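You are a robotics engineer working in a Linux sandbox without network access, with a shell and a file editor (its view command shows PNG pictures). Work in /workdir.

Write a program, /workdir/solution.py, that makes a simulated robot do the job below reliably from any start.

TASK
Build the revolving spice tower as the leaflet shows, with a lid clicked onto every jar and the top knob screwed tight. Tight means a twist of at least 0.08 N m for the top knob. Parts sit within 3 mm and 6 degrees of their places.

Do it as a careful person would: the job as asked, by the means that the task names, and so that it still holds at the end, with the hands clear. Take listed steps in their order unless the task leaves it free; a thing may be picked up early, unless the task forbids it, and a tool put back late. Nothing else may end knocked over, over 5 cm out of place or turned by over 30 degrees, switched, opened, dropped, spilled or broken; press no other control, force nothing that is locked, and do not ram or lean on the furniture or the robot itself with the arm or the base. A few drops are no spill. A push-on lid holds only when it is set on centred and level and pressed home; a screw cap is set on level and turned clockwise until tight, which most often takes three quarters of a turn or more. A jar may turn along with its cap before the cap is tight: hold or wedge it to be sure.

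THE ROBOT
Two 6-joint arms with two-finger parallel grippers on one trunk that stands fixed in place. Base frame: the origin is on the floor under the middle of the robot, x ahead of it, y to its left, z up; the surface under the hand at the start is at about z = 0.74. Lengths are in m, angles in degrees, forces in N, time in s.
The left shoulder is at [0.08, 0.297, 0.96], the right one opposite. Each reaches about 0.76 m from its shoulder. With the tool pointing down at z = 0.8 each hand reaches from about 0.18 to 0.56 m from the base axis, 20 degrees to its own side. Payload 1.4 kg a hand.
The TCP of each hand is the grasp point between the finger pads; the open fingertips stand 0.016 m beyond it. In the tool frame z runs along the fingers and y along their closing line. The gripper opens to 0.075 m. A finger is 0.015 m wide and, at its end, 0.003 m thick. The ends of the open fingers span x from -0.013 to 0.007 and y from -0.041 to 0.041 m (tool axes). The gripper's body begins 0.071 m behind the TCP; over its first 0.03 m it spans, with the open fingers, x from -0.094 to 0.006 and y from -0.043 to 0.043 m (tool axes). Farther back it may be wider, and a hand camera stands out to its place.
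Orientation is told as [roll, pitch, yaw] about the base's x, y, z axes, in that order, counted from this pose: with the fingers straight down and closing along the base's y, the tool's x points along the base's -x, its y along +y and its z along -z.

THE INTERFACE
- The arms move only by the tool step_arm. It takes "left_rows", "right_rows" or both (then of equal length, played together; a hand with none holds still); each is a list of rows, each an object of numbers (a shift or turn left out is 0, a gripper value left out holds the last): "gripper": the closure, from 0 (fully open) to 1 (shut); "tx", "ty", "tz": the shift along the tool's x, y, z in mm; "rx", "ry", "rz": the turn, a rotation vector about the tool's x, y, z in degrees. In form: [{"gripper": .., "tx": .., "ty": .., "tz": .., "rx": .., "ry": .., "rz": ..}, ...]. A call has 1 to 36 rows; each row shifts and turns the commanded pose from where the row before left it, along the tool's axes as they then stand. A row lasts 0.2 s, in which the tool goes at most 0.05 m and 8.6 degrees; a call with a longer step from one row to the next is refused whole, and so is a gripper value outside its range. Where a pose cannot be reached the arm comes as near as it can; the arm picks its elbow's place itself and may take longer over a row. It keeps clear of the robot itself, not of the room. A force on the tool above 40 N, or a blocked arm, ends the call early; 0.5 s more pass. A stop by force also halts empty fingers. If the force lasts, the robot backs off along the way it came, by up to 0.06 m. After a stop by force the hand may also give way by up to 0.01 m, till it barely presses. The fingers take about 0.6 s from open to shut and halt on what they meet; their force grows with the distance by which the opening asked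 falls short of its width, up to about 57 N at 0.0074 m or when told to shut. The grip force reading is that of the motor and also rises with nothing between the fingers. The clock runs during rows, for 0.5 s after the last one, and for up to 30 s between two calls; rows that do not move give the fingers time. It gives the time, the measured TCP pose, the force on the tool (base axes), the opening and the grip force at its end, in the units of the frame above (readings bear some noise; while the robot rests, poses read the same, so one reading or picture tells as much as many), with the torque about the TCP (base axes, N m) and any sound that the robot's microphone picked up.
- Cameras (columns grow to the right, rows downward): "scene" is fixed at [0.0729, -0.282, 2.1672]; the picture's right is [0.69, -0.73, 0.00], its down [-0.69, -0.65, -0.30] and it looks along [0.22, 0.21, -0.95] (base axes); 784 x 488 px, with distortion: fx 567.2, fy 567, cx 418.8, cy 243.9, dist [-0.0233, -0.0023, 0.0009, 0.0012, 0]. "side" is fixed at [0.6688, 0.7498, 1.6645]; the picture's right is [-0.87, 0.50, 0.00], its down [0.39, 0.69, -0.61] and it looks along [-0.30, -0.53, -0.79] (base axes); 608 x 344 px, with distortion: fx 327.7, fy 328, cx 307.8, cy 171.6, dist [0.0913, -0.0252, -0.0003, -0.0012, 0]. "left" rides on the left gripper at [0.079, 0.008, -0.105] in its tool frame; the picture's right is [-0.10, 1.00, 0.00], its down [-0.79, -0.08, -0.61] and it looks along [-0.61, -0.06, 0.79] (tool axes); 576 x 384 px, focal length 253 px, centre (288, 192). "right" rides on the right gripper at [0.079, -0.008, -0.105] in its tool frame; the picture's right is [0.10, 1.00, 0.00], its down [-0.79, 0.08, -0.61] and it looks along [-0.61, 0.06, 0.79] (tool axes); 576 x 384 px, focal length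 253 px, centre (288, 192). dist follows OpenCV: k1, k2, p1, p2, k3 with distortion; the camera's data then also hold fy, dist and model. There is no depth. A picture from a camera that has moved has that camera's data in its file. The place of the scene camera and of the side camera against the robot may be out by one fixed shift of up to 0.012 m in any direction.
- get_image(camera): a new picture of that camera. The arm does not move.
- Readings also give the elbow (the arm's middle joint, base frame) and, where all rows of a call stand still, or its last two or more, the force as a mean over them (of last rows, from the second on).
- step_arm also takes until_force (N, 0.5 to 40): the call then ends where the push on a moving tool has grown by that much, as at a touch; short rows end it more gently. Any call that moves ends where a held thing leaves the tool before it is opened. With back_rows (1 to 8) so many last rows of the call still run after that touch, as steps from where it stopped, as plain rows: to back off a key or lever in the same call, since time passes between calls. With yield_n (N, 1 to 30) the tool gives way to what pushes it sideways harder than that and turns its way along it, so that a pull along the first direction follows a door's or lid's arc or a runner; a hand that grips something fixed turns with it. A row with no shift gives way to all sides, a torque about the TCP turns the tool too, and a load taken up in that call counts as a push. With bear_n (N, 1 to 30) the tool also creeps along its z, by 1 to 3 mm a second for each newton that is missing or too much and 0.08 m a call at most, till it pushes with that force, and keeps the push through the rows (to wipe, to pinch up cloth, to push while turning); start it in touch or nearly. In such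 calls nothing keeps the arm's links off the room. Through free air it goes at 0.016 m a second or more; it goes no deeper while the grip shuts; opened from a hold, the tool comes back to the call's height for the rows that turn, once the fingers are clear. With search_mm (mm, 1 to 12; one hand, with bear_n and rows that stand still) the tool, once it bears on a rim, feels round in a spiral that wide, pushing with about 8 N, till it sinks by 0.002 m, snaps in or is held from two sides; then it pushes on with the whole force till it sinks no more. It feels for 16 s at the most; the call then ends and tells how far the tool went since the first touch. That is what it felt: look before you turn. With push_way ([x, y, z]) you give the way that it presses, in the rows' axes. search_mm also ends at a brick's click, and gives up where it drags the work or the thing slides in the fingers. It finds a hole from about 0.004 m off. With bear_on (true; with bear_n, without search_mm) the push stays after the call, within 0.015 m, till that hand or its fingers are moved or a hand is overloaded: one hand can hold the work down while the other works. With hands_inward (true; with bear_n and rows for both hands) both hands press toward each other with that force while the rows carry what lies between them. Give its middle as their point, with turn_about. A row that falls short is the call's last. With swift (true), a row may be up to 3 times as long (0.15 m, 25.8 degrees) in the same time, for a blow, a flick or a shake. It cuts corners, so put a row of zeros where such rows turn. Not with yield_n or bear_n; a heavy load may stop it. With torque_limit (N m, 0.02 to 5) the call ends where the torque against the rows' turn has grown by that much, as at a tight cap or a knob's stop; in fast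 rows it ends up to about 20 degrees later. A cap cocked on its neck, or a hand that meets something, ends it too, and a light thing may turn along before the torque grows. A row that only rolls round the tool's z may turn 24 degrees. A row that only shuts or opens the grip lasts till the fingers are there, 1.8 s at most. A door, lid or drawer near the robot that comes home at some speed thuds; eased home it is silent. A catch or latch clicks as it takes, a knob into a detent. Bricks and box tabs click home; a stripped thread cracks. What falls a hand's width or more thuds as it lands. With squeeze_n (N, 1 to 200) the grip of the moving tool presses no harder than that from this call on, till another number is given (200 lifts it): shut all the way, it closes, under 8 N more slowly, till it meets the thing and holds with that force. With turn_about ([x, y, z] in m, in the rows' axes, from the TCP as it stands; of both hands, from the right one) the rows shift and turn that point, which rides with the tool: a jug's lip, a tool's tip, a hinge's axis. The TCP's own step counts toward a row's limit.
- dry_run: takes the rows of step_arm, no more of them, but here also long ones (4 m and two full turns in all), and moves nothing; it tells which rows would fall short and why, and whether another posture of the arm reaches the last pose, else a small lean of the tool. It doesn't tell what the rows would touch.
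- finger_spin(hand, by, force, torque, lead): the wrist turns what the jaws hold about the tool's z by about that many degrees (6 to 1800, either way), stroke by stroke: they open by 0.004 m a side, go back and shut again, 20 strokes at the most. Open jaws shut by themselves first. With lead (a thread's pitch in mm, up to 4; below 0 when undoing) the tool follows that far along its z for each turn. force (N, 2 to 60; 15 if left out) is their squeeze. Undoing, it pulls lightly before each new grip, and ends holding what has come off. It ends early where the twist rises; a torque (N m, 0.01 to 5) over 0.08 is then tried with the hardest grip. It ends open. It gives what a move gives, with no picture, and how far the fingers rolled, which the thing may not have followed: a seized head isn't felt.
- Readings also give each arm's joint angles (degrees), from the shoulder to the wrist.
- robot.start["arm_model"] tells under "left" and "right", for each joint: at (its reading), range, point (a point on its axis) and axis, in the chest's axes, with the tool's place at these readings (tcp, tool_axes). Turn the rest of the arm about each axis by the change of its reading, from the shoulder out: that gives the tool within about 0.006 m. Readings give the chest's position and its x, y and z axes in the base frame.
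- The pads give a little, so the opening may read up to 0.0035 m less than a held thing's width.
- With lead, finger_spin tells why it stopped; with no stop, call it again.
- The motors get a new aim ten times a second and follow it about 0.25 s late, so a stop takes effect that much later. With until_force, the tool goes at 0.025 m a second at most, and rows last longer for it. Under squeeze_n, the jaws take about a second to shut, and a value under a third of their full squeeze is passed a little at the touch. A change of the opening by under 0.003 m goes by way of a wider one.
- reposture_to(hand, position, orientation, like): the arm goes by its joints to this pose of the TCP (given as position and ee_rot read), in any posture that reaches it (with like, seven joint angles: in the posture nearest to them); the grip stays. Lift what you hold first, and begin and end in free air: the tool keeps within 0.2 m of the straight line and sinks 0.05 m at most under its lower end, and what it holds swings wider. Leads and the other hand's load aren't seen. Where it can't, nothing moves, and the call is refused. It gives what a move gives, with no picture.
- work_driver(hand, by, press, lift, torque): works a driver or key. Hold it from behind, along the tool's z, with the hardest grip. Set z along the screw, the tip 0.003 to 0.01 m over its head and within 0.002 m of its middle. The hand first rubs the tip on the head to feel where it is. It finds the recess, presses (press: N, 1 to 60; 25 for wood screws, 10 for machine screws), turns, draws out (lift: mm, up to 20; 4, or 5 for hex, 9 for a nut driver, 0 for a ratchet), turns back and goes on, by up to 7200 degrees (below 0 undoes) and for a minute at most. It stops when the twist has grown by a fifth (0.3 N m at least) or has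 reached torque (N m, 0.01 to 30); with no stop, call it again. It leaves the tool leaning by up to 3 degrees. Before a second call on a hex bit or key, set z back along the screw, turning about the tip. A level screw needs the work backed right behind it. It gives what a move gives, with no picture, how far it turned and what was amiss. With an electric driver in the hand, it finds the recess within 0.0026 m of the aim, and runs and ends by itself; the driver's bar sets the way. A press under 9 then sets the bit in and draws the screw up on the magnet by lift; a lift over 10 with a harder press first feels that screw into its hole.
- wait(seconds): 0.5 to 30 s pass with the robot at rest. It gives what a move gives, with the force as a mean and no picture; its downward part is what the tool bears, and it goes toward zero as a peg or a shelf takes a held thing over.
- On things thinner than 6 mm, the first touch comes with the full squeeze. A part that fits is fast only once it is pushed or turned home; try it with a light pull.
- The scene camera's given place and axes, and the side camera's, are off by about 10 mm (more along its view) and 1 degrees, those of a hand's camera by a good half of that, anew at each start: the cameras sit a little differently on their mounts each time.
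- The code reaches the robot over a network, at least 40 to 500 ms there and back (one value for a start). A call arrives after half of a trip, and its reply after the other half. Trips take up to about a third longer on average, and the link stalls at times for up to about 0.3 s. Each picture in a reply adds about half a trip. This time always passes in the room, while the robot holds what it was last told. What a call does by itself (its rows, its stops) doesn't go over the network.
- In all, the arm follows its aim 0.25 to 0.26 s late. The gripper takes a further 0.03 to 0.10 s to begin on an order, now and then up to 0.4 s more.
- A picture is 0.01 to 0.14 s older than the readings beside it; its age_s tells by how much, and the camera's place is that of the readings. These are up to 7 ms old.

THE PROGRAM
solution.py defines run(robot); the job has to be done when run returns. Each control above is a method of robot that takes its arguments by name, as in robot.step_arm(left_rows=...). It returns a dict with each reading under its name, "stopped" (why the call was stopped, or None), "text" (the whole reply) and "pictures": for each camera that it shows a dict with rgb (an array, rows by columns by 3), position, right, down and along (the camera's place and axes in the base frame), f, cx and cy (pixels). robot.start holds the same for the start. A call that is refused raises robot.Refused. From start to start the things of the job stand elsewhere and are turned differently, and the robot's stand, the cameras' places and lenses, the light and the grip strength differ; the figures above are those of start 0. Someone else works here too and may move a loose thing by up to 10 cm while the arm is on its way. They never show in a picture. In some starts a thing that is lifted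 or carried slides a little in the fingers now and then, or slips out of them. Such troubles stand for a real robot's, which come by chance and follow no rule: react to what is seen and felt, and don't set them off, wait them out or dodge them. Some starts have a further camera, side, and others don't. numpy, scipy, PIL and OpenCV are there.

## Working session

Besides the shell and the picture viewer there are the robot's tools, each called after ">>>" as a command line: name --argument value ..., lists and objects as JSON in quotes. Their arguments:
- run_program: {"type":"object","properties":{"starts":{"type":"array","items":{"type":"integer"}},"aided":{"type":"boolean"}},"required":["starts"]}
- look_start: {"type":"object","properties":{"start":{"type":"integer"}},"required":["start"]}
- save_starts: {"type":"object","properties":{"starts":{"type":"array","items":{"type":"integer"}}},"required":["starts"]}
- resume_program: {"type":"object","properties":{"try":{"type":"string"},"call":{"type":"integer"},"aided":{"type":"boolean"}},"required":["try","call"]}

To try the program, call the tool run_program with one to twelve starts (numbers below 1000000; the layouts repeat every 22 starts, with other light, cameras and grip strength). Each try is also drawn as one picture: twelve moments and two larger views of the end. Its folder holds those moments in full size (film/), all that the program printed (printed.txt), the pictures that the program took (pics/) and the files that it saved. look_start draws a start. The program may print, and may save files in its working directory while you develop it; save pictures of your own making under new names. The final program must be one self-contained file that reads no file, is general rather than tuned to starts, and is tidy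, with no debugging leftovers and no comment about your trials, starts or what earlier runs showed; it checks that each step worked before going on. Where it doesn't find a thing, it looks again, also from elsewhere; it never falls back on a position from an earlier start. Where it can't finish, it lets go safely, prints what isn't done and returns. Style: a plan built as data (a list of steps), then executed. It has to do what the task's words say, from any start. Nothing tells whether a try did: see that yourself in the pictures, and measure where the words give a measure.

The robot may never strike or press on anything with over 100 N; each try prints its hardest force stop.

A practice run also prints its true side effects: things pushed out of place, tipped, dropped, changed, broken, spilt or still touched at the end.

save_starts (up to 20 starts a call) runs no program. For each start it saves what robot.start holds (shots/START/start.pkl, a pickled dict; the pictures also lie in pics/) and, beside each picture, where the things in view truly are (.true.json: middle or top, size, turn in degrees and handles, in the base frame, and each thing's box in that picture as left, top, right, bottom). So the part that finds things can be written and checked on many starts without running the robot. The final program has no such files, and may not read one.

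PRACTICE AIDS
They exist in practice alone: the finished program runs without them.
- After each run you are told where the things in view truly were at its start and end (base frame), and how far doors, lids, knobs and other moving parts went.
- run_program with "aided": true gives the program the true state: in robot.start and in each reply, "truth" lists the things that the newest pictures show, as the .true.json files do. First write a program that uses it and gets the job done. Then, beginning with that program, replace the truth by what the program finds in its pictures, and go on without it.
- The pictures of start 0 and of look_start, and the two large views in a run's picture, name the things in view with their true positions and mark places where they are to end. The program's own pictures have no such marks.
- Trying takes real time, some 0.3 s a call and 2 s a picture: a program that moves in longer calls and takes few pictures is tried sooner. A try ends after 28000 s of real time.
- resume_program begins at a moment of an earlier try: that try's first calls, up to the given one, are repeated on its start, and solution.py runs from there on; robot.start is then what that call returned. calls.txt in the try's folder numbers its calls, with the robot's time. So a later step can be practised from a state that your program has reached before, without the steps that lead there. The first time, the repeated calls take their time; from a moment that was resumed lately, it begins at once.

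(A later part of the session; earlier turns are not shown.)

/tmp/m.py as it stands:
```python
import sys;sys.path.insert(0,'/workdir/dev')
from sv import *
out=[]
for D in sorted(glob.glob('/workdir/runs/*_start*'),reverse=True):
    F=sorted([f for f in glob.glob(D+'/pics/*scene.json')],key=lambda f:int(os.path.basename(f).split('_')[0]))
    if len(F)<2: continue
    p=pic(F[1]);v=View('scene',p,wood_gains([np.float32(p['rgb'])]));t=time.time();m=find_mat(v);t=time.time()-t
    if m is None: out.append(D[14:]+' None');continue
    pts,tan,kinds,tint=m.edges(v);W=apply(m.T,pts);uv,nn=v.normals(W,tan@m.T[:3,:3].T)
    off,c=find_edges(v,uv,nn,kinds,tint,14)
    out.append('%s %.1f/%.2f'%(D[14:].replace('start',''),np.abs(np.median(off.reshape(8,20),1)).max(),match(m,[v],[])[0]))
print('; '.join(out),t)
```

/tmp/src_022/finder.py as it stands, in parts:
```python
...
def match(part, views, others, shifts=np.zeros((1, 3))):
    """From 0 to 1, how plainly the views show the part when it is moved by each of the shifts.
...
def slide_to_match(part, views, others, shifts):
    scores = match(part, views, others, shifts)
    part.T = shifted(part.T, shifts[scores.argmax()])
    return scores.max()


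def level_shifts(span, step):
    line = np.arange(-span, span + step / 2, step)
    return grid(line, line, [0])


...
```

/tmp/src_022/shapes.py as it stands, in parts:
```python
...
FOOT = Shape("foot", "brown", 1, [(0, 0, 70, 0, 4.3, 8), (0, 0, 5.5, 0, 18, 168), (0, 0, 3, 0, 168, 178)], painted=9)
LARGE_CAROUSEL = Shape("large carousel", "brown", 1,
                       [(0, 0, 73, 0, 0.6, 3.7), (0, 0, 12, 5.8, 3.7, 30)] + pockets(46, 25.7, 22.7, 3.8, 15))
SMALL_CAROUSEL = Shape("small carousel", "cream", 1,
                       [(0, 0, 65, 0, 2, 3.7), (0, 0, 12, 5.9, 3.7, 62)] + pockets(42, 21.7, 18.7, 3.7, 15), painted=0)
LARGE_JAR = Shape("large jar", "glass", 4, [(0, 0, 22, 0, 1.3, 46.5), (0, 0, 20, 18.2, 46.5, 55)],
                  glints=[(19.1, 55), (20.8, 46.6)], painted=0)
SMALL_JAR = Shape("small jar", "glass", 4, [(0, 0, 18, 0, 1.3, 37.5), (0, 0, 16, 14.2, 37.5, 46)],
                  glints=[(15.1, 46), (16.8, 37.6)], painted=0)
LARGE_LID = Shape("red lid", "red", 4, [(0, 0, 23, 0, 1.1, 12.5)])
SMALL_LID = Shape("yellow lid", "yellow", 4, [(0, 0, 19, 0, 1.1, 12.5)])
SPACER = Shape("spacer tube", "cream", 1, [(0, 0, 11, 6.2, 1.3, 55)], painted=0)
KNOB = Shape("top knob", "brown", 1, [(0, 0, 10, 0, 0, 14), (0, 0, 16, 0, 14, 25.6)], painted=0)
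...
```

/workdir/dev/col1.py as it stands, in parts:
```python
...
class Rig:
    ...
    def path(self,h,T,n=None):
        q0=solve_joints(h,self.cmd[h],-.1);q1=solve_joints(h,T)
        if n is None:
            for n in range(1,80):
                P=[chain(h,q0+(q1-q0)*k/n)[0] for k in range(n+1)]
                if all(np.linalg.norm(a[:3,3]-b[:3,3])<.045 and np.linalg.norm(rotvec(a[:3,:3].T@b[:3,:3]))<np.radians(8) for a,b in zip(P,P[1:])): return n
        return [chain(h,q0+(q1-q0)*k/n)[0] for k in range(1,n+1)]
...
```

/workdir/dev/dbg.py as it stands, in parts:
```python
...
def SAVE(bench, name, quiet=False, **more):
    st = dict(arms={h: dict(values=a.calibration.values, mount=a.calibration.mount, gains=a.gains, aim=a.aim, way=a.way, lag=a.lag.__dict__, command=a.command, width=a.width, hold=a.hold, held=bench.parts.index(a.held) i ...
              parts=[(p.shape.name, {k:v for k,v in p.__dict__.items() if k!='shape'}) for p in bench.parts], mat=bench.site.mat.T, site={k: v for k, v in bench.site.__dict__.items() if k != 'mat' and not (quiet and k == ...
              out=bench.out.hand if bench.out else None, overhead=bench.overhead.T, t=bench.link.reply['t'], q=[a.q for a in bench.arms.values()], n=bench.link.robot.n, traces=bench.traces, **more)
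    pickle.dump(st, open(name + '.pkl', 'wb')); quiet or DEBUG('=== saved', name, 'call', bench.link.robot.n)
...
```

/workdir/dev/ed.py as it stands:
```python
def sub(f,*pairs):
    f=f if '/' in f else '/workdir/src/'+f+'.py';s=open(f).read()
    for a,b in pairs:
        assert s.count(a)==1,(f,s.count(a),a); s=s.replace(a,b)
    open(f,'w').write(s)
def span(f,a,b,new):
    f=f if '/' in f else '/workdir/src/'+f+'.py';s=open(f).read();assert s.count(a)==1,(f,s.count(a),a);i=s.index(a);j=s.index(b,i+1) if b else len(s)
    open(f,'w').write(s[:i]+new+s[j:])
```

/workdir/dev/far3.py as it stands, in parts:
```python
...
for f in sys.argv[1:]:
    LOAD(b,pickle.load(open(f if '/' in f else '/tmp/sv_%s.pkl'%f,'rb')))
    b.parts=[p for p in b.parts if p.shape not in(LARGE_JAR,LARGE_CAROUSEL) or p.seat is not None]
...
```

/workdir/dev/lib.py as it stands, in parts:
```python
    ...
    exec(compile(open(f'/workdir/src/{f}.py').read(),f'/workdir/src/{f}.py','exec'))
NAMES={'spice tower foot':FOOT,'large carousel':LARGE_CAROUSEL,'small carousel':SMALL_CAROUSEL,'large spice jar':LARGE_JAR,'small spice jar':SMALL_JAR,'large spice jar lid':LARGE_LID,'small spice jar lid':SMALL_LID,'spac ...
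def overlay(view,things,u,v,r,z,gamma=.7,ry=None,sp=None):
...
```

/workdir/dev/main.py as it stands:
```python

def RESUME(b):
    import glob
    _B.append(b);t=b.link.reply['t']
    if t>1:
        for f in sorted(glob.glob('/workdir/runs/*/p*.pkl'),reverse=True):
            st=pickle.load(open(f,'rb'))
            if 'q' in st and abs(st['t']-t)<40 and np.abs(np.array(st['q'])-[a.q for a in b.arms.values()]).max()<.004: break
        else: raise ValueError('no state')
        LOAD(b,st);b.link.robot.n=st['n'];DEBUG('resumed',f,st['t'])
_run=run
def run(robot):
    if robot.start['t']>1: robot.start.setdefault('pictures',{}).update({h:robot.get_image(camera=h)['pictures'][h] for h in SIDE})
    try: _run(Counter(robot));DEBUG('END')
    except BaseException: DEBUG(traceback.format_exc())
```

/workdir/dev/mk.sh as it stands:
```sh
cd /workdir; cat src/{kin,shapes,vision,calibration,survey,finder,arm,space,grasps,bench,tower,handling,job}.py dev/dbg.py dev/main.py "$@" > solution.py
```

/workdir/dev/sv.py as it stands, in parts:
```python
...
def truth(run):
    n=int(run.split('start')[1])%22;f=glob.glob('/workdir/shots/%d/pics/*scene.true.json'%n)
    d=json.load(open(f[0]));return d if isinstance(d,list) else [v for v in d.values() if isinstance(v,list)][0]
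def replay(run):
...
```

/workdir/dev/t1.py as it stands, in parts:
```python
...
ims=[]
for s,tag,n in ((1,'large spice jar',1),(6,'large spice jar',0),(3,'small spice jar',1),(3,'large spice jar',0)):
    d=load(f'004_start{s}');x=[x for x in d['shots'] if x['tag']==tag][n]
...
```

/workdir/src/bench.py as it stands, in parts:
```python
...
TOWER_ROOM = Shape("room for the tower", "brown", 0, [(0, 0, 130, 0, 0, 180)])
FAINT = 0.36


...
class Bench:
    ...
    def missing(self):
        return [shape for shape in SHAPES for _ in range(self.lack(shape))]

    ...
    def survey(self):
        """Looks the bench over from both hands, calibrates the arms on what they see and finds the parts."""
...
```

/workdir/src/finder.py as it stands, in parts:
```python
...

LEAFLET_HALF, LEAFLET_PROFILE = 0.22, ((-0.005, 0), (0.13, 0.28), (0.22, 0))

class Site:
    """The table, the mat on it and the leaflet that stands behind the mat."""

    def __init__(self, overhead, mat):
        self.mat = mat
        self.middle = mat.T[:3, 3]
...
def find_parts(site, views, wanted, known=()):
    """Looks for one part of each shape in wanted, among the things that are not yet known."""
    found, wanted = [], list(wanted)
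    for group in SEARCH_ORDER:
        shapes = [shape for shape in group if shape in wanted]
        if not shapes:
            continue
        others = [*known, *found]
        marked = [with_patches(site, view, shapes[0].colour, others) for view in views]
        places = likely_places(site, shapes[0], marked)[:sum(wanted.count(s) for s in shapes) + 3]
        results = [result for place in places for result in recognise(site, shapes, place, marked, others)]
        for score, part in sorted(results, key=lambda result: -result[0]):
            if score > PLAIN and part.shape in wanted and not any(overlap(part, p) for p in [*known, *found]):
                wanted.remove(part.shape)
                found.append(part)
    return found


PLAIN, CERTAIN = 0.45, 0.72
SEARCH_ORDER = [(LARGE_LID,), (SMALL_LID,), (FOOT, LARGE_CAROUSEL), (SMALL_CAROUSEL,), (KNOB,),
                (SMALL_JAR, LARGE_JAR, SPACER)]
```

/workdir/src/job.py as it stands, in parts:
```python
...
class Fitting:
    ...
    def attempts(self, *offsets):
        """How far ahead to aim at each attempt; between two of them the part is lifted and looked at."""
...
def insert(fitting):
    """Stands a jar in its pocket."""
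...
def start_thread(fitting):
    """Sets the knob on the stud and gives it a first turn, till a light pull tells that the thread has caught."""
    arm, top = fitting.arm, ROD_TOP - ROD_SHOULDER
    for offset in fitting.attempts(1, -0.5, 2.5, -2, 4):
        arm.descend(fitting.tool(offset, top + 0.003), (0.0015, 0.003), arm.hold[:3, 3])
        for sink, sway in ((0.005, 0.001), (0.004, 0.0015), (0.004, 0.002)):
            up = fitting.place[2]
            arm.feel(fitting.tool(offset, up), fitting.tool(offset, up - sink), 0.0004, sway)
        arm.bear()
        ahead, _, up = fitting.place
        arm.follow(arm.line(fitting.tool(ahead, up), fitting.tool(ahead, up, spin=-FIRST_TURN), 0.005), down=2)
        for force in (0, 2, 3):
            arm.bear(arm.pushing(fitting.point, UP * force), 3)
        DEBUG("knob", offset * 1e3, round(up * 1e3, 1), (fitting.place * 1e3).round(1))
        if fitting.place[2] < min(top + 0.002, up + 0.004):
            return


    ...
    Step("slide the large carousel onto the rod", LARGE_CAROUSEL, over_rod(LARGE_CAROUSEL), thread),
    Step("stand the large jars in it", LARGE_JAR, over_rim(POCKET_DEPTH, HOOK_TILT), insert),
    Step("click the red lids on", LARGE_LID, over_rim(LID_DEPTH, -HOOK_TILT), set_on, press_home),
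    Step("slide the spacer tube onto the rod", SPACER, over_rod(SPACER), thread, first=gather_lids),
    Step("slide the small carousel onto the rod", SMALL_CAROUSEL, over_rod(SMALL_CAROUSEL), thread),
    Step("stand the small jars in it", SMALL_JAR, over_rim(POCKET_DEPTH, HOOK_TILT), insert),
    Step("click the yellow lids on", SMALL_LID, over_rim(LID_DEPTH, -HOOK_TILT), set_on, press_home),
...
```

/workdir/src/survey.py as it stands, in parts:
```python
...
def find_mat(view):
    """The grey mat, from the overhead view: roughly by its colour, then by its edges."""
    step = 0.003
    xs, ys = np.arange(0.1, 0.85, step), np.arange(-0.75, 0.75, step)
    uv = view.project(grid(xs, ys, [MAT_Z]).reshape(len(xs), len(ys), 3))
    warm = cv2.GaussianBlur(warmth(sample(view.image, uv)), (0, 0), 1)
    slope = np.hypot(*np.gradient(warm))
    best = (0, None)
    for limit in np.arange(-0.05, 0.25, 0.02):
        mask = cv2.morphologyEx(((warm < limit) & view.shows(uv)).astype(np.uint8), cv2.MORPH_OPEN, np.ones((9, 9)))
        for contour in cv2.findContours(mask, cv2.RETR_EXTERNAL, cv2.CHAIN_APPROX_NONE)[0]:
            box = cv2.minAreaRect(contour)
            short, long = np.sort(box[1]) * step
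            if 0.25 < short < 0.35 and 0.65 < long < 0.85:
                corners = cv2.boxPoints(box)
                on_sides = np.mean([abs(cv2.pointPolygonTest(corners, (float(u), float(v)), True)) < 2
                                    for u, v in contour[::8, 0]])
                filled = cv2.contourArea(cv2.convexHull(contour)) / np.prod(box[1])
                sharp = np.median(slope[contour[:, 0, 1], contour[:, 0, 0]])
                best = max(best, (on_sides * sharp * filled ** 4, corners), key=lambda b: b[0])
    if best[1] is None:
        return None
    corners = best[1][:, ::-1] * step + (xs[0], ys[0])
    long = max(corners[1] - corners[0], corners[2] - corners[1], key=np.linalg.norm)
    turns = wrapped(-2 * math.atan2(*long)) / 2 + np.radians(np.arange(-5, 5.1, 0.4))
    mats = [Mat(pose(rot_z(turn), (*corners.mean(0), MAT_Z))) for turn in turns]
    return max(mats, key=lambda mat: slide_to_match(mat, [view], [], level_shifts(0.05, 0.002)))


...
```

```bash
cd /workdir; python3 - <<'EOF'
import sys; sys.path.insert(0,'/workdir/dev')
from ed import *
sub('survey',('''    return max(mats, key=lambda mat: slide_to_match(mat, [view], [], level_shifts(0.05, 0.002)))
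''','''    soft = copy.copy(view)
    soft.image = cv2.GaussianBlur(view.image, (0, 0), 4)
    return max(mats, key=lambda mat: slide_to_match(mat, [soft], [], level_shifts(0.05, 0.002)))
'''))
EOF
bash dev/mk.sh; cd dev; python3 /tmp/m.py | tr ';' '\n' | sort -k2 -n -r | head -8 | tr '\n' ';'; cat > sv6.py <<'EOF'
from sv import *
np.set_printoptions(precision=1)
for run in sys.argv[1:]:
    b=replay(run);t0=time.time();b.survey();T=truth(run);E=[];bad=[]
    names={'large jar':'large spice jar','small jar':'small spice jar','spacer tube':'spacer tube','red lid':'large spice jar lid'}
    for p in b.parts:
        ts=[t for t in T if t['name']==names.get(p.shape.name)]
        if not ts: continue
        t=min(ts,key=lambda t:np.linalg.norm(np.array(t['centre'])-p.middle))
        if np.linalg.norm(t['centre']-p.middle)<.005:E.append(p.middle-t['centre'])
        else: bad.append((p.shape.name,(p.middle*1e3).round(),round(np.linalg.norm(t['centre']-p.middle)*1e3)))
    E=np.array(E)*1e3
    print(run,len(b.parts),E.mean(0),E.std(0),'mat %.2f'%match(b.site.mat,[b.overhead],b.parts)[0],[s.name for s in b.missing()],bad,round(time.time()-t0),flush=True)
    b.link.robot.n=0;b.out=None;fake.SAVE(b,'/tmp/sv_'+run,True)
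EOF
echo; (python3 sv6.py 024_start141 024_start144 021_start53 021_start58 022_start95 024_start147 > /tmp/a.txt &  python3 sv6.py 018_start36 018_start32 024_start140 024_start143 024_start148 023_start123 > /tmp/b.txt; wait); cat /tmp/a.txt /tmp/b.txt
```

```text
 017_25 5.8/0.48; 021_53 5.2/0.36; 021_58 4.4/0.59; 019_58 4.4/0.59; 005_33 4.2/0.37; 024_147 3.6/0.70; 007_32 3.5/0.59; 005_32 3.5/0.60;
024_start141 20 [0.4 0.2 0.3] [0.4 0.6 0.2] mat 0.91 ['spacer tube'] [] 20
024_start144 21 [-0.1  0.3  0.2] [0.4 0.3 0.3] mat 0.91 [] [] 20
021_start53 20 [0.6 0.2 0.3] [0.7 0.6 0.2] mat 0.90 ['spacer tube'] [] 18
021_start58 21 [ 0.3 -1.1  0.3] [0.9 0.6 0.2] mat 0.92 [] [] 18
022_start95 21 [0.1 1.  0.3] [0.7 0.6 0.2] mat 0.91 [] [] 17
024_start147 21 [0.7 0.6 0.3] [0.4 0.5 0.2] mat 0.91 [] [] 15
018_start36 21 [ 0.  -0.9  0.3] [0.8 0.5 0.2] mat 0.91 [] [('small jar', array([ 724., -395.,  770.]), 6)] 16
018_start32 21 [-0.   0.7  0.3] [0.3 0.3 0.3] mat 0.91 [] [] 19
024_start140 21 [-0.4  0.2  0.3] [0.7 0.6 0.2] mat 0.87 [] [] 18
024_start143 21 [0.7 0.4 0.2] [0.9 0.7 0.3] mat 0.89 [] [] 20
024_start148 21 [-0.7  0.2  0.2] [0.5 0.5 0.2] mat 0.92 [] [] 17
023_start123 21 [-0.1  0.6  0.2] [0.7 0.8 0.3] mat 0.91 [] [] 16
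```

```bash
cd /workdir; python3 - <<'EOF'
import sys; sys.path.insert(0,'/workdir/dev')
from ed import *
sub('finder',('''    found, wanted = [], list(wanted)
    for group in SEARCH_ORDER:''','''    found, wanted = [], list(wanted)
    for group in SEARCH_ORDER * 2:'''),
('''    """Looks for one part of each shape in wanted, among the things that are not yet known."""''','''    """Looks for one part of each shape in wanted; a second round finds those that a neighbour outshone."""'''),
('''

PLAIN, CERTAIN = 0.45, 0.72
SEARCH_ORDER = [(LARGE_LID,), (SMALL_LID,), (FOOT, LARGE_CAROUSEL), (SMALL_CAROUSEL,), (KNOB,),
                (SMALL_JAR, LARGE_JAR, SPACER)]
''',''),
('''(0.13, 0.28), (0.22, 0))

''','''(0.13, 0.28), (0.22, 0))
FAINT, PLAIN, CERTAIN = 0.36, 0.45, 0.72
SEARCH_ORDER = [(LARGE_LID,), (SMALL_LID,), (FOOT, LARGE_CAROUSEL), (SMALL_CAROUSEL,), (KNOB,),
                (SMALL_JAR, LARGE_JAR, SPACER)]


'''))
sub('bench',("FAINT = 0.36\n",""))
EOF
bash dev/mk.sh; cd dev; (python3 sv6.py 024_start141  > /tmp/a.txt &  python3 sv6.py 021_start53 > /tmp/b.txt; wait); cat /tmp/a.txt /tmp/b.txt; grep -B12 -A6 "touch red" ../runs/024_start148/log.txt | cut -c1-140;  grep -E "^1(2[6-9]|3[0-5])" ../runs/024_start141/log.txt | cut -c1-140
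```

```text
024_start141 21 [0.3 0.2 0.3] [0.5 0.5 0.2] mat 0.91 [] [] 20
021_start53 21 [0.5 0.3 0.3] [0.6 0.5 0.2] mat 0.90 [] [] 17
518 descend [[-0.3, -0.1, 0.3]]
520 grip 45.3 46.0
521 held 0.492 [1.6 4.5 0. ] err [ 0. -1.  0.] 15/14
527 held 0.362 [-0.6 -2.   0. ] err [1. 0. 1.] 15/12
527 tower 0.68 [ 2.3  1.2 -0.2  0.4]
531 descend [[-1.3, 0.2, -2.2]]
536 hook 0.56 [4.2 0.2 2.2] [-2.8  0.5 -1.6] -> [-2.   1.2 -5.9]
537 press 5 [-2.02  0.68  8.2 ] []
538 press 10 [-0.13  0.38  8.46] []
543 tower 0.737 [-0.3 -0.1 -0.  -0.5]
543 placed red lid 0.881 True
543 === saved p10 call 276
543 touch red lid left [ 22.  24. 117.  -7.  88.   0.] [4.24 0.01 4.24] 45.0 [ 0.    0.   36.25]
550 descend [[1.1, 0.2, 1.3]]
551 press 4 [-0.39 -0.36 11.84] []
551 EXTRA {'heard': 'snap'}
552 press 10 [-0.15 -0.9  10.82] ['snap']
555 === saved p10_ call 283
555 plan spacer tube [ 0.41 -0.17  0.75] [-0. -0.  1.] 3.544 [('left', 44, 44, 44)]
1264 hover top knob 0.641 [ 2.7 -0.9  0.7]
1267 descend [[-0.5, 0.4, 0.2]]
1268 grip 32.1 32.0
1270 held 0.421 [ 0.6  1.9 -0. ] 
1275 held 0.543 [-0.4 -1.2 -0. ] 
1275 tower 0.686 [-2.  -0.7 -0.1  0.1]
1285 descend [[-1.2, -1.6, -0.3], [-0.7, -0.3, -3.4], [-0.1, -0.7, 0.3]]
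1302 knob 1.0 9.4 [13.8 -2.7 19.9]
1304 held 0.469 [-0.2 -0.5  0. ] 
1304 tower 0.674 [ 0.6  0.5  0.2 -0.1]
1311 descend [[2.0, 1.0, 3.9], [-0.2, 0.3, 1.5]]
1328 knob -0.5 8.9 [13.9 -4.7 20.9]
1331 held 0.503 [0.  0.3 0. ] 
1331 tower 0.662 [ 0.3 -0.9  0.1 -0. ]
1334 descend [[-0.0, 0.1, -0.9]]
1352 knob 2.5 7.4 [ 4.7 -1.2  4. ]
1355 tower 0.713 [ 0.6 -0.1  0.3  0. ]
1355 placed top knob 0.675 True
1355 === saved p21 call 676
```

```bash
cd /workdir; python3 - <<'EOF'
import sys; sys.path.insert(0,'/workdir/dev')
from ed import *
sub('job',("attempts(1, -0.5, 2.5, -2, 4)","attempts(2, 4, 0, 6, -2)"))
EOF
bash dev/mk.sh; cd dev; timeout 550 python3 fake.py 022_start93 p19 | grep -vE "descend|hover|held" | cut -c1-160 | tail -5
```

```text
447 twist 0.0
465 twist 0.0
483 twist 0.4
495 END
 real 2.1601178646087646
```

>>> run_program --starts '[146,149,150,151,152,153]' --aided true

```text
start 146: the program ran to its end; ended at 1528 s after 818 calls; force stops 0; side effects: none; picture: runs/025_start146/film.png
truly, at the start (base frame, m): spice tower foot middle [0.59, -0.11, 0.838], turned -90.0 degrees; large carousel middle [0.628, 0.075, 0.764], turned -90.0 degrees; large spice jar middle [0.444, 0.175, 0.776], turned 70.0 degrees; large spice jar middle [0.385, 0.062, 0.771], turned 45.0 degrees; large spice jar middle [0.368, -0.131, 0.767], turned 109.0 degrees; large spice jar middle [0.758, 0.335, 0.767], turned -82.0 degrees; small carousel middle [0.641, -0.283, 0.78], turned -99.0 degrees; small spice jar middle [0.452, -0.3, 0.772], turned 46.0 degrees; small spice jar middle [0.375, -0.466, 0.763], turned 63.0 degrees; small spice jar middle [0.66, -0.559, 0.763], turned -90.0 degrees; small spice jar middle [0.729, -0.395, 0.767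], turned 39.0 degrees; spacer tube middle [0.534, -0.293, 0.776], turned 105.0 degrees; large spice jar lid middle [0.485, 0.095, 0.755], turned 16.0 degrees; large spice jar lid middle [0.52, 0.365, 0.746], turned 43.0 degrees; large spice jar lid middle [0.769, 0.138, 0.746], turned 64.0 degrees; large spice jar lid middle [0.543, 0.21, 0.755], turned -105.0 degrees
truly, at the end (base frame, m): spice tower foot middle [0.59, -0.11, 0.838], turned -90.0 degrees; large carousel middle [0.59, -0.11, 0.782], turned -104.0 degrees; large spice jar middle [0.567, -0.07, 0.798], turned -30.0 degrees; large spice jar middle [0.629, -0.087, 0.798], turned -134.0 degrees; large spice jar middle [0.55, -0.134, 0.798], turned 107.0 degrees; large spice jar middle [0.614, -0.15, 0.798], turned -34.0 degrees; small carousel middle [0.59, -0.11, 0.883], turned 139.0 degrees; small spice jar middle [0.632, -0.106, 0.879], turned -127.0 degrees; small spice jar middle [0.588, -0.068, 0.879], turned 4.0 degrees; small spice jar middle [0.549, -0.113, 0.879], turned -72.0 degrees; small spice jar middle [0.6, -0.151, 0.881], turned -34.0 degrees; spacer tube middle [0.59, -0.11, 0.825], turned 121.0 degrees; large spice jar lid middle [0.614, -0.15, 0.825], turned 91.0 degrees; large spice jar lid middle [0.567, -0.07, 0.825], turned -89.0 degrees; large spice jar lid middle [0.55, -0.134, 0.825], turned 39.0 degrees; large spice jar lid middle [0.629, -0.087, 0.825], turned 68.0 degrees
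Stopped, since the yellow lid has not clicked.
Not done: click the yellow lids on; screw the top knob tight.

start 149: the program ran to its end; ended at 1781 s after 782 calls; force stops 0; side effects: none; picture: runs/025_start149/film.png
truly, at the start (base frame, m): spice tower foot middle [0.563, -0.069, 0.838], turned -93.0 degrees; large carousel middle [0.578, 0.125, 0.764], turned -90.0 degrees; large spice jar middle [0.379, 0.065, 0.776], turned -124.0 degrees; large spice jar middle [0.339, -0.096, 0.772], turned -78.0 degrees; large spice jar middle [0.331, 0.261, 0.767], turned 54.0 degrees; large spice jar middle [0.43, 0.401, 0.767], turned 172.0 degrees; small carousel middle [0.578, -0.245, 0.78], turned -90.0 degrees; small spice jar middle [0.445, 0.098, 0.772], turned 176.0 degrees; small spice jar middle [0.405, -0.439, 0.772], turned -26.0 degrees; small spice jar middle [0.369, -0.353, 0.772], turned -124.0 degrees; small spice jar middle [0.406, -0.51, 0.763], turned 101.0 degrees; spacer tube middle [0.319, 0.202, 0.767], turned -69.0 degrees; large spice jar lid middle [0.365, 0.382, 0.746], turned 174.0 degrees; large spice jar lid middle [0.61, 0.246, 0.755], turned -3.0 degrees; large spice jar lid middle [0.746, 0.299, 0.746], turned -83.0 degrees; large spice jar lid middle [0.628, 0.322, 0.755], turned 116.0 degrees
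truly, at the end (base frame, m): spice tower foot middle [0.561, -0.068, 0.838], turned -94.0 degrees; large carousel middle [0.561, -0.068, 0.782], turned 174.0 degrees; large spice jar middle [0.532, -0.032, 0.798], turned 140.0 degrees; large spice jar middle [0.59, -0.103, 0.798], turned 13.0 degrees; large spice jar middle [0.525, -0.097, 0.798], turned 17.0 degrees; large spice jar middle [0.596, -0.038, 0.798], turned 15.0 degrees; small carousel middle [0.561, -0.068, 0.883], turned -30.0 degrees; small spice jar middle [0.52, -0.078, 0.879], turned -147.0 degrees; small spice jar middle [0.572, -0.107, 0.879], turned 94.0 degrees; small spice jar middle [0.549, -0.027, 0.879], turned 168.0 degrees; small spice jar middle [0.601, -0.056, 0.879], turned -35.0 degrees; spacer tube middle [0.561, -0.068, 0.824], turned -141.0 degrees; large spice jar lid middle [0.59, -0.103, 0.825], turned -79.0 degrees; large spice jar lid middle [0.596, -0.038, 0.825], turned -135.0 degrees; large spice jar lid middle [0.525, -0.097, 0.825], turned -58.0 degrees; large spice jar lid middle [0.532, -0.032, 0.825], turned 2.0 degrees
The spice tower is built.

start 150: the program ran to its end; ended at 1130 s after 624 calls; force stops 0; side effects: none; picture: runs/025_start150/film.png
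truly, at the start (base frame, m): spice tower foot middle [0.49, -0.06, 0.838], turned -90.0 degrees; large carousel middle [0.528, 0.125, 0.764], turned -90.0 degrees; large spice jar middle [0.289, -0.046, 0.772], turned -94.0 degrees; large spice jar middle [0.345, 0.299, 0.776], turned -52.0 degrees; large spice jar middle [0.261, 0.212, 0.761], turned 84.0 degrees; large spice jar middle [0.472, 0.391, 0.767], turned 52.0 degrees; small carousel middle [0.528, -0.245, 0.78], turned -90.0 degrees; small spice jar middle [0.321, -0.112, 0.772], turned -46.0 degrees; small spice jar middle [0.26, 0.038, 0.758], turned 86.0 degrees; small spice jar middle [0.488, -0.497, 0.763], turned -68.0 degrees; small spice jar middle [0.337, -0.342, 0.772], turned 47.0 degrees; spacer tube middle [0.374, -0.128, 0.776], turned 40.0 degrees; large spice jar lid middle [0.465, 0.277, 0.755], turned 29.0 degrees; large spice jar lid middle [0.591, 0.375, 0.746], turned 106.0 degrees; large spice jar lid middle [0.717, 0.22, 0.746], turned -56.0 degrees; large spice jar lid middle [0.578, 0.282, 0.755], turned -90.0 degrees
truly, at the end (base frame, m): spice tower foot middle [0.49, -0.059, 0.838], turned -90.0 degrees; large carousel middle [0.49, -0.06, 0.782], turned 82.0 degrees; large spice jar middle [0.453, -0.087, 0.798], turned 11.0 degrees; large spice jar middle [0.526, -0.032, 0.798], turned 102.0 degrees; large spice jar middle [0.462, -0.022, 0.798], turned 21.0 degrees; large spice jar middle [0.517, -0.096, 0.798], turned 176.0 degrees; small carousel middle [0.528, -0.245, 0.78], turned -90.0 degrees; small spice jar middle [0.321, -0.112, 0.772], turned -46.0 degrees; small spice jar middle [0.26, 0.038, 0.758], turned 86.0 degrees; small spice jar middle [0.488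, -0.497, 0.763], turned -68.0 degrees; small spice jar middle [0.337, -0.342, 0.772], turned 47.0 degrees; spacer tube middle [0.374, -0.128, 0.776], turned 40.0 degrees; large spice jar lid middle [0.373, 0.039, 0.755], turned -8.0 degrees; large spice jar lid middle [0.382, 0.22, 0.772], turned -179.0 degrees; large spice jar lid middle [0.717, 0.22, 0.746], turned -56.0 degrees; large spice jar lid middle [0.453, -0.087, 0.825], turned -134.0 degrees
Stopped, since the red lid does not go into its place.
Not done: click the red lids on; slide the spacer tube onto the rod; slide the small carousel onto the rod; stand the small jars in it; click the yellow lids on; screw the top knob tight.

start 151: the program ran to its end; ended at 1610 s after 742 calls; force stops 0; side effects: none; picture: runs/025_start151/film.png
truly, at the start (base frame, m): spice tower foot middle [0.54, -0.06, 0.838], turned -90.0 degrees; large carousel middle [0.578, 0.125, 0.764], turned -90.0 degrees; large spice jar middle [0.429, 0.07, 0.776], turned 171.0 degrees; large spice jar middle [0.423, 0.154, 0.776], turned 121.0 degrees; large spice jar middle [0.41, -0.018, 0.776], turned 73.0 degrees; large spice jar middle [0.327, 0.109, 0.767], turned -162.0 degrees; small carousel middle [0.546, -0.267, 0.78], turned 78.0 degrees; small spice jar middle [0.369, -0.402, 0.772], turned -162.0 degrees; small spice jar middle [0.551, -0.475, 0.763], turned 140.0 degrees; small spice jar middle [0.437, -0.486, 0.763], turned 56.0 degrees; small spice jar middle [0.311, -0.184, 0.758], turned -94.0 degrees; spacer tube middle [0.343, 0.039, 0.767], turned -8.0 degrees; large spice jar lid middle [0.639, 0.388, 0.746], turned -4.0 degrees; large spice jar lid middle [0.431, 0.288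, 0.755], turned -104.0 degrees; large spice jar lid middle [0.757, 0.193, 0.746], turned -140.0 degrees; large spice jar lid middle [0.381, 0.366, 0.746], turned 50.0 degrees
truly, at the end (base frame, m): spice tower foot middle [0.538, -0.06, 0.838], turned -90.0 degrees; large carousel middle [0.538, -0.06, 0.782], turned -158.0 degrees; large spice jar middle [0.495, -0.042, 0.798], turned 102.0 degrees; large spice jar middle [0.556, -0.017, 0.798], turned 28.0 degrees; large spice jar middle [0.52, -0.102, 0.798], turned 98.0 degrees; large spice jar middle [0.58, -0.078, 0.798], turned -71.0 degrees; small carousel middle [0.538, -0.06, 0.883], turned 69.0 degrees; small spice jar middle [0.577, -0.043, 0.879], turned 59.0 degrees; small spice jar middle [0.522, -0.022, 0.879], turned 103.0 degrees; small spice jar middle [0.501, -0.077, 0.879], turned 99.0 degrees; small spice jar middle [0.556, -0.098, 0.879], turned -80.0 degrees; spacer tube middle [0.538, -0.06, 0.824], turned -47.0 degrees; large spice jar lid middle [0.52, -0.102, 0.825], turned 53.0 degrees; large spice jar lid middle [0.58, -0.078, 0.825], turned 53.0 degrees; large spice jar lid middle [0.495, -0.042, 0.825], turned -163.0 degrees; large spice jar lid middle [0.556, -0.017, 0.825], turned -70.0 degrees
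The spice tower is built.

start 152: the program ran to its end; ended at 1779 s after 770 calls; force stops 0; side effects: none; picture: runs/025_start152/film.png
truly, at the start (base frame, m): spice tower foot middle [0.507, -0.032, 0.838], turned 179.0 degrees; large carousel middle [0.579, 0.146, 0.764], turned -10.0 degrees; large spice jar middle [0.339, 0.032, 0.772], turned -129.0 degrees; large spice jar middle [0.419, 0.195, 0.776], turned 128.0 degrees; large spice jar middle [0.469, 0.416, 0.767], turned 89.0 degrees; large spice jar middle [0.373, 0.305, 0.776], turned 167.0 degrees; small carousel middle [0.578, -0.245, 0.78], turned -90.0 degrees; small spice jar middle [0.378, -0.174, 0.772], turned -60.0 degrees; small spice jar middle [0.527, -0.488, 0.763], turned -51.0 degrees; small spice jar middle [0.503, -0.37, 0.772], turned -7.0 degrees; small spice jar middle [0.325, -0.248, 0.763], turned 27.0 degrees; spacer tube middle [0.325, 0.273, 0.75], turned -90.0 degrees; large spice jar lid middle [0.602, 0.393, 0.746], turned -152.0 degrees; large spice jar lid middle [0.344, 0.129, 0.752], turned 89.0 degrees; large spice jar lid middle [0.756, 0.331, 0.746], turned 78.0 degrees; large spice jar lid middle [0.544, 0.288, 0.755], turned 156.0 degrees
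truly, at the end (base frame, m): spice tower foot middle [0.501, -0.04, 0.838], turned -180.0 degrees; large carousel middle [0.501, -0.041, 0.782], turned -68.0 degrees; large spice jar middle [0.483, -0.083, 0.798], turned -24.0 degrees; large spice jar middle [0.458, -0.023, 0.798], turned 55.0 degrees; large spice jar middle [0.518, 0.002, 0.798], turned -39.0 degrees; large spice jar middle [0.543, -0.059, 0.798], turned -38.0 degrees; small carousel middle [0.501, -0.04, 0.883], turned -24.0 degrees; small spice jar middle [0.515, -0.08, 0.879], turned 22.0 degrees; small spice jar middle [0.539, -0.025, 0.879], turned 171.0 degrees; small spice jar middle [0.485, -0.001, 0.879], turned -70.0 degrees; small spice jar middle [0.461, -0.056, 0.879], turned 100.0 degrees; spacer tube middle [0.501, -0.041, 0.824], turned -153.0 degrees; large spice jar lid middle [0.483, -0.083, 0.825], turned -93.0 degrees; large spice jar lid middle [0.518, 0.002, 0.825], turned 6.0 degrees; large spice jar lid middle [0.458, -0.023, 0.825], turned 48.0 degrees; large spice jar lid middle [0.543, -0.059, 0.825], turned -47.0 degrees
The spice tower is built.

start 153: the program ran to its end; ended at 1519 s after 745 calls; force stops 0; side effects: none; picture: runs/025_start153/film.png
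truly, at the start (base frame, m): spice tower foot middle [0.54, -0.06, 0.838], turned -90.0 degrees; large carousel middle [0.578, 0.125, 0.764], turned -90.0 degrees; large spice jar middle [0.335, 0.157, 0.771], turned -149.0 degrees; large spice jar middle [0.337, 0.031, 0.767], turned -117.0 degrees; large spice jar middle [0.434, 0.115, 0.776], turned 66.0 degrees; large spice jar middle [0.488, 0.249, 0.776], turned 2.0 degrees; small carousel middle [0.578, -0.245, 0.78], turned -90.0 degrees; small spice jar middle [0.319, -0.16, 0.763], turned -99.0 degrees; small spice jar middle [0.409, -0.501, 0.763], turned -91.0 degrees; small spice jar middle [0.655, -0.512, 0.763], turned 156.0 degrees; small spice jar middle [0.438, -0.315, 0.772], turned -40.0 degrees; spacer tube middle [0.37, -0.173, 0.776], turned 106.0 degrees; large spice jar lid middle [0.72, 0.197, 0.746], turned 159.0 degrees; large spice jar lid middle [0.471, 0.327, 0.754], turned -150.0 degrees; large spice jar lid middle [0.45, 0.428, 0.746], turned 71.0 degrees; large spice jar lid middle [0.595, 0.27, 0.755], turned 129.0 degrees
truly, at the end (base frame, m): spice tower foot middle [0.539, -0.06, 0.838], turned -90.0 degrees; large carousel middle [0.54, -0.06, 0.782], turned 110.0 degrees; large spice jar middle [0.52, -0.102, 0.798], turned -45.0 degrees; large spice jar middle [0.559, -0.019, 0.798], turned 78.0 degrees; large spice jar middle [0.498, -0.041, 0.798], turned -12.0 degrees; large spice jar middle [0.581, -0.08, 0.798], turned 164.0 degrees; small carousel middle [0.539, -0.06, 0.883], turned -101.0 degrees; small spice jar middle [0.516, -0.025, 0.879], turned -93.0 degrees; small spice jar middle [0.504, -0.084, 0.879], turned -38.0 degrees; small spice jar middle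 [0.574, -0.037, 0.879], turned 29.0 degrees; small spice jar middle [0.563, -0.095, 0.879], turned 79.0 degrees; spacer tube middle [0.539, -0.06, 0.824], turned 74.0 degrees; large spice jar lid middle [0.559, -0.019, 0.825], turned 52.0 degrees; large spice jar lid middle [0.498, -0.041, 0.825], turned 126.0 degrees; large spice jar lid middle [0.52, -0.102, 0.825], turned 121.0 degrees; large spice jar lid middle [0.581, -0.08, 0.825], turned -76.0 degrees
The spice tower is built.
```

```bash
cd /workdir; ls; ls runs | tail -20; wc -l src/*.py dev/dbg.py dev/main.py; ls runs/025_start146 | head -30
```

```text
dev
old
pics
runs
shots
solution.py
src
start0
022_start94
022_start95
023_start118
023_start121
023_start122
023_start123
023_start124
023_start125
024_start140
024_start141
024_start143
024_start144
024_start147
024_start148
025_start146
025_start149
025_start150
025_start151
025_start152
025_start153
   251 src/arm.py
   202 src/bench.py
   106 src/calibration.py
   254 src/finder.py
   186 src/grasps.py
   230 src/handling.py
   333 src/job.py
   173 src/kin.py
    85 src/shapes.py
   136 src/space.py
   254 src/survey.py
   166 src/tower.py
   192 src/vision.py
    61 dev/dbg.py
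    15 dev/main.py
  2644 total
calls.txt
d0105_loose.pkl
d0111_held.pkl
d0115_held.pkl
d0115_tower.pkl
d0153_tower.pkl
d0158_loose.pkl
d0165_held.pkl
d0168_held.pkl
d0168_tower.pkl
d0181_tower.pkl
d0187_tower.pkl
d0201_tower.pkl
d0209_loose.pkl
d0215_held.pkl
d0220_held.pkl
d0220_tower.pkl
d0234_tower.pkl
d0240_tower.pkl
d0254_tower.pkl
d0261_loose.pkl
d0268_held.pkl
d0271_held.pkl
d0271_tower.pkl
d0284_tower.pkl
d0302_loose.pkl
d0316_held.pkl
d0321_held.pkl
d0329_loose.pkl
d0346_tower.pkl
```

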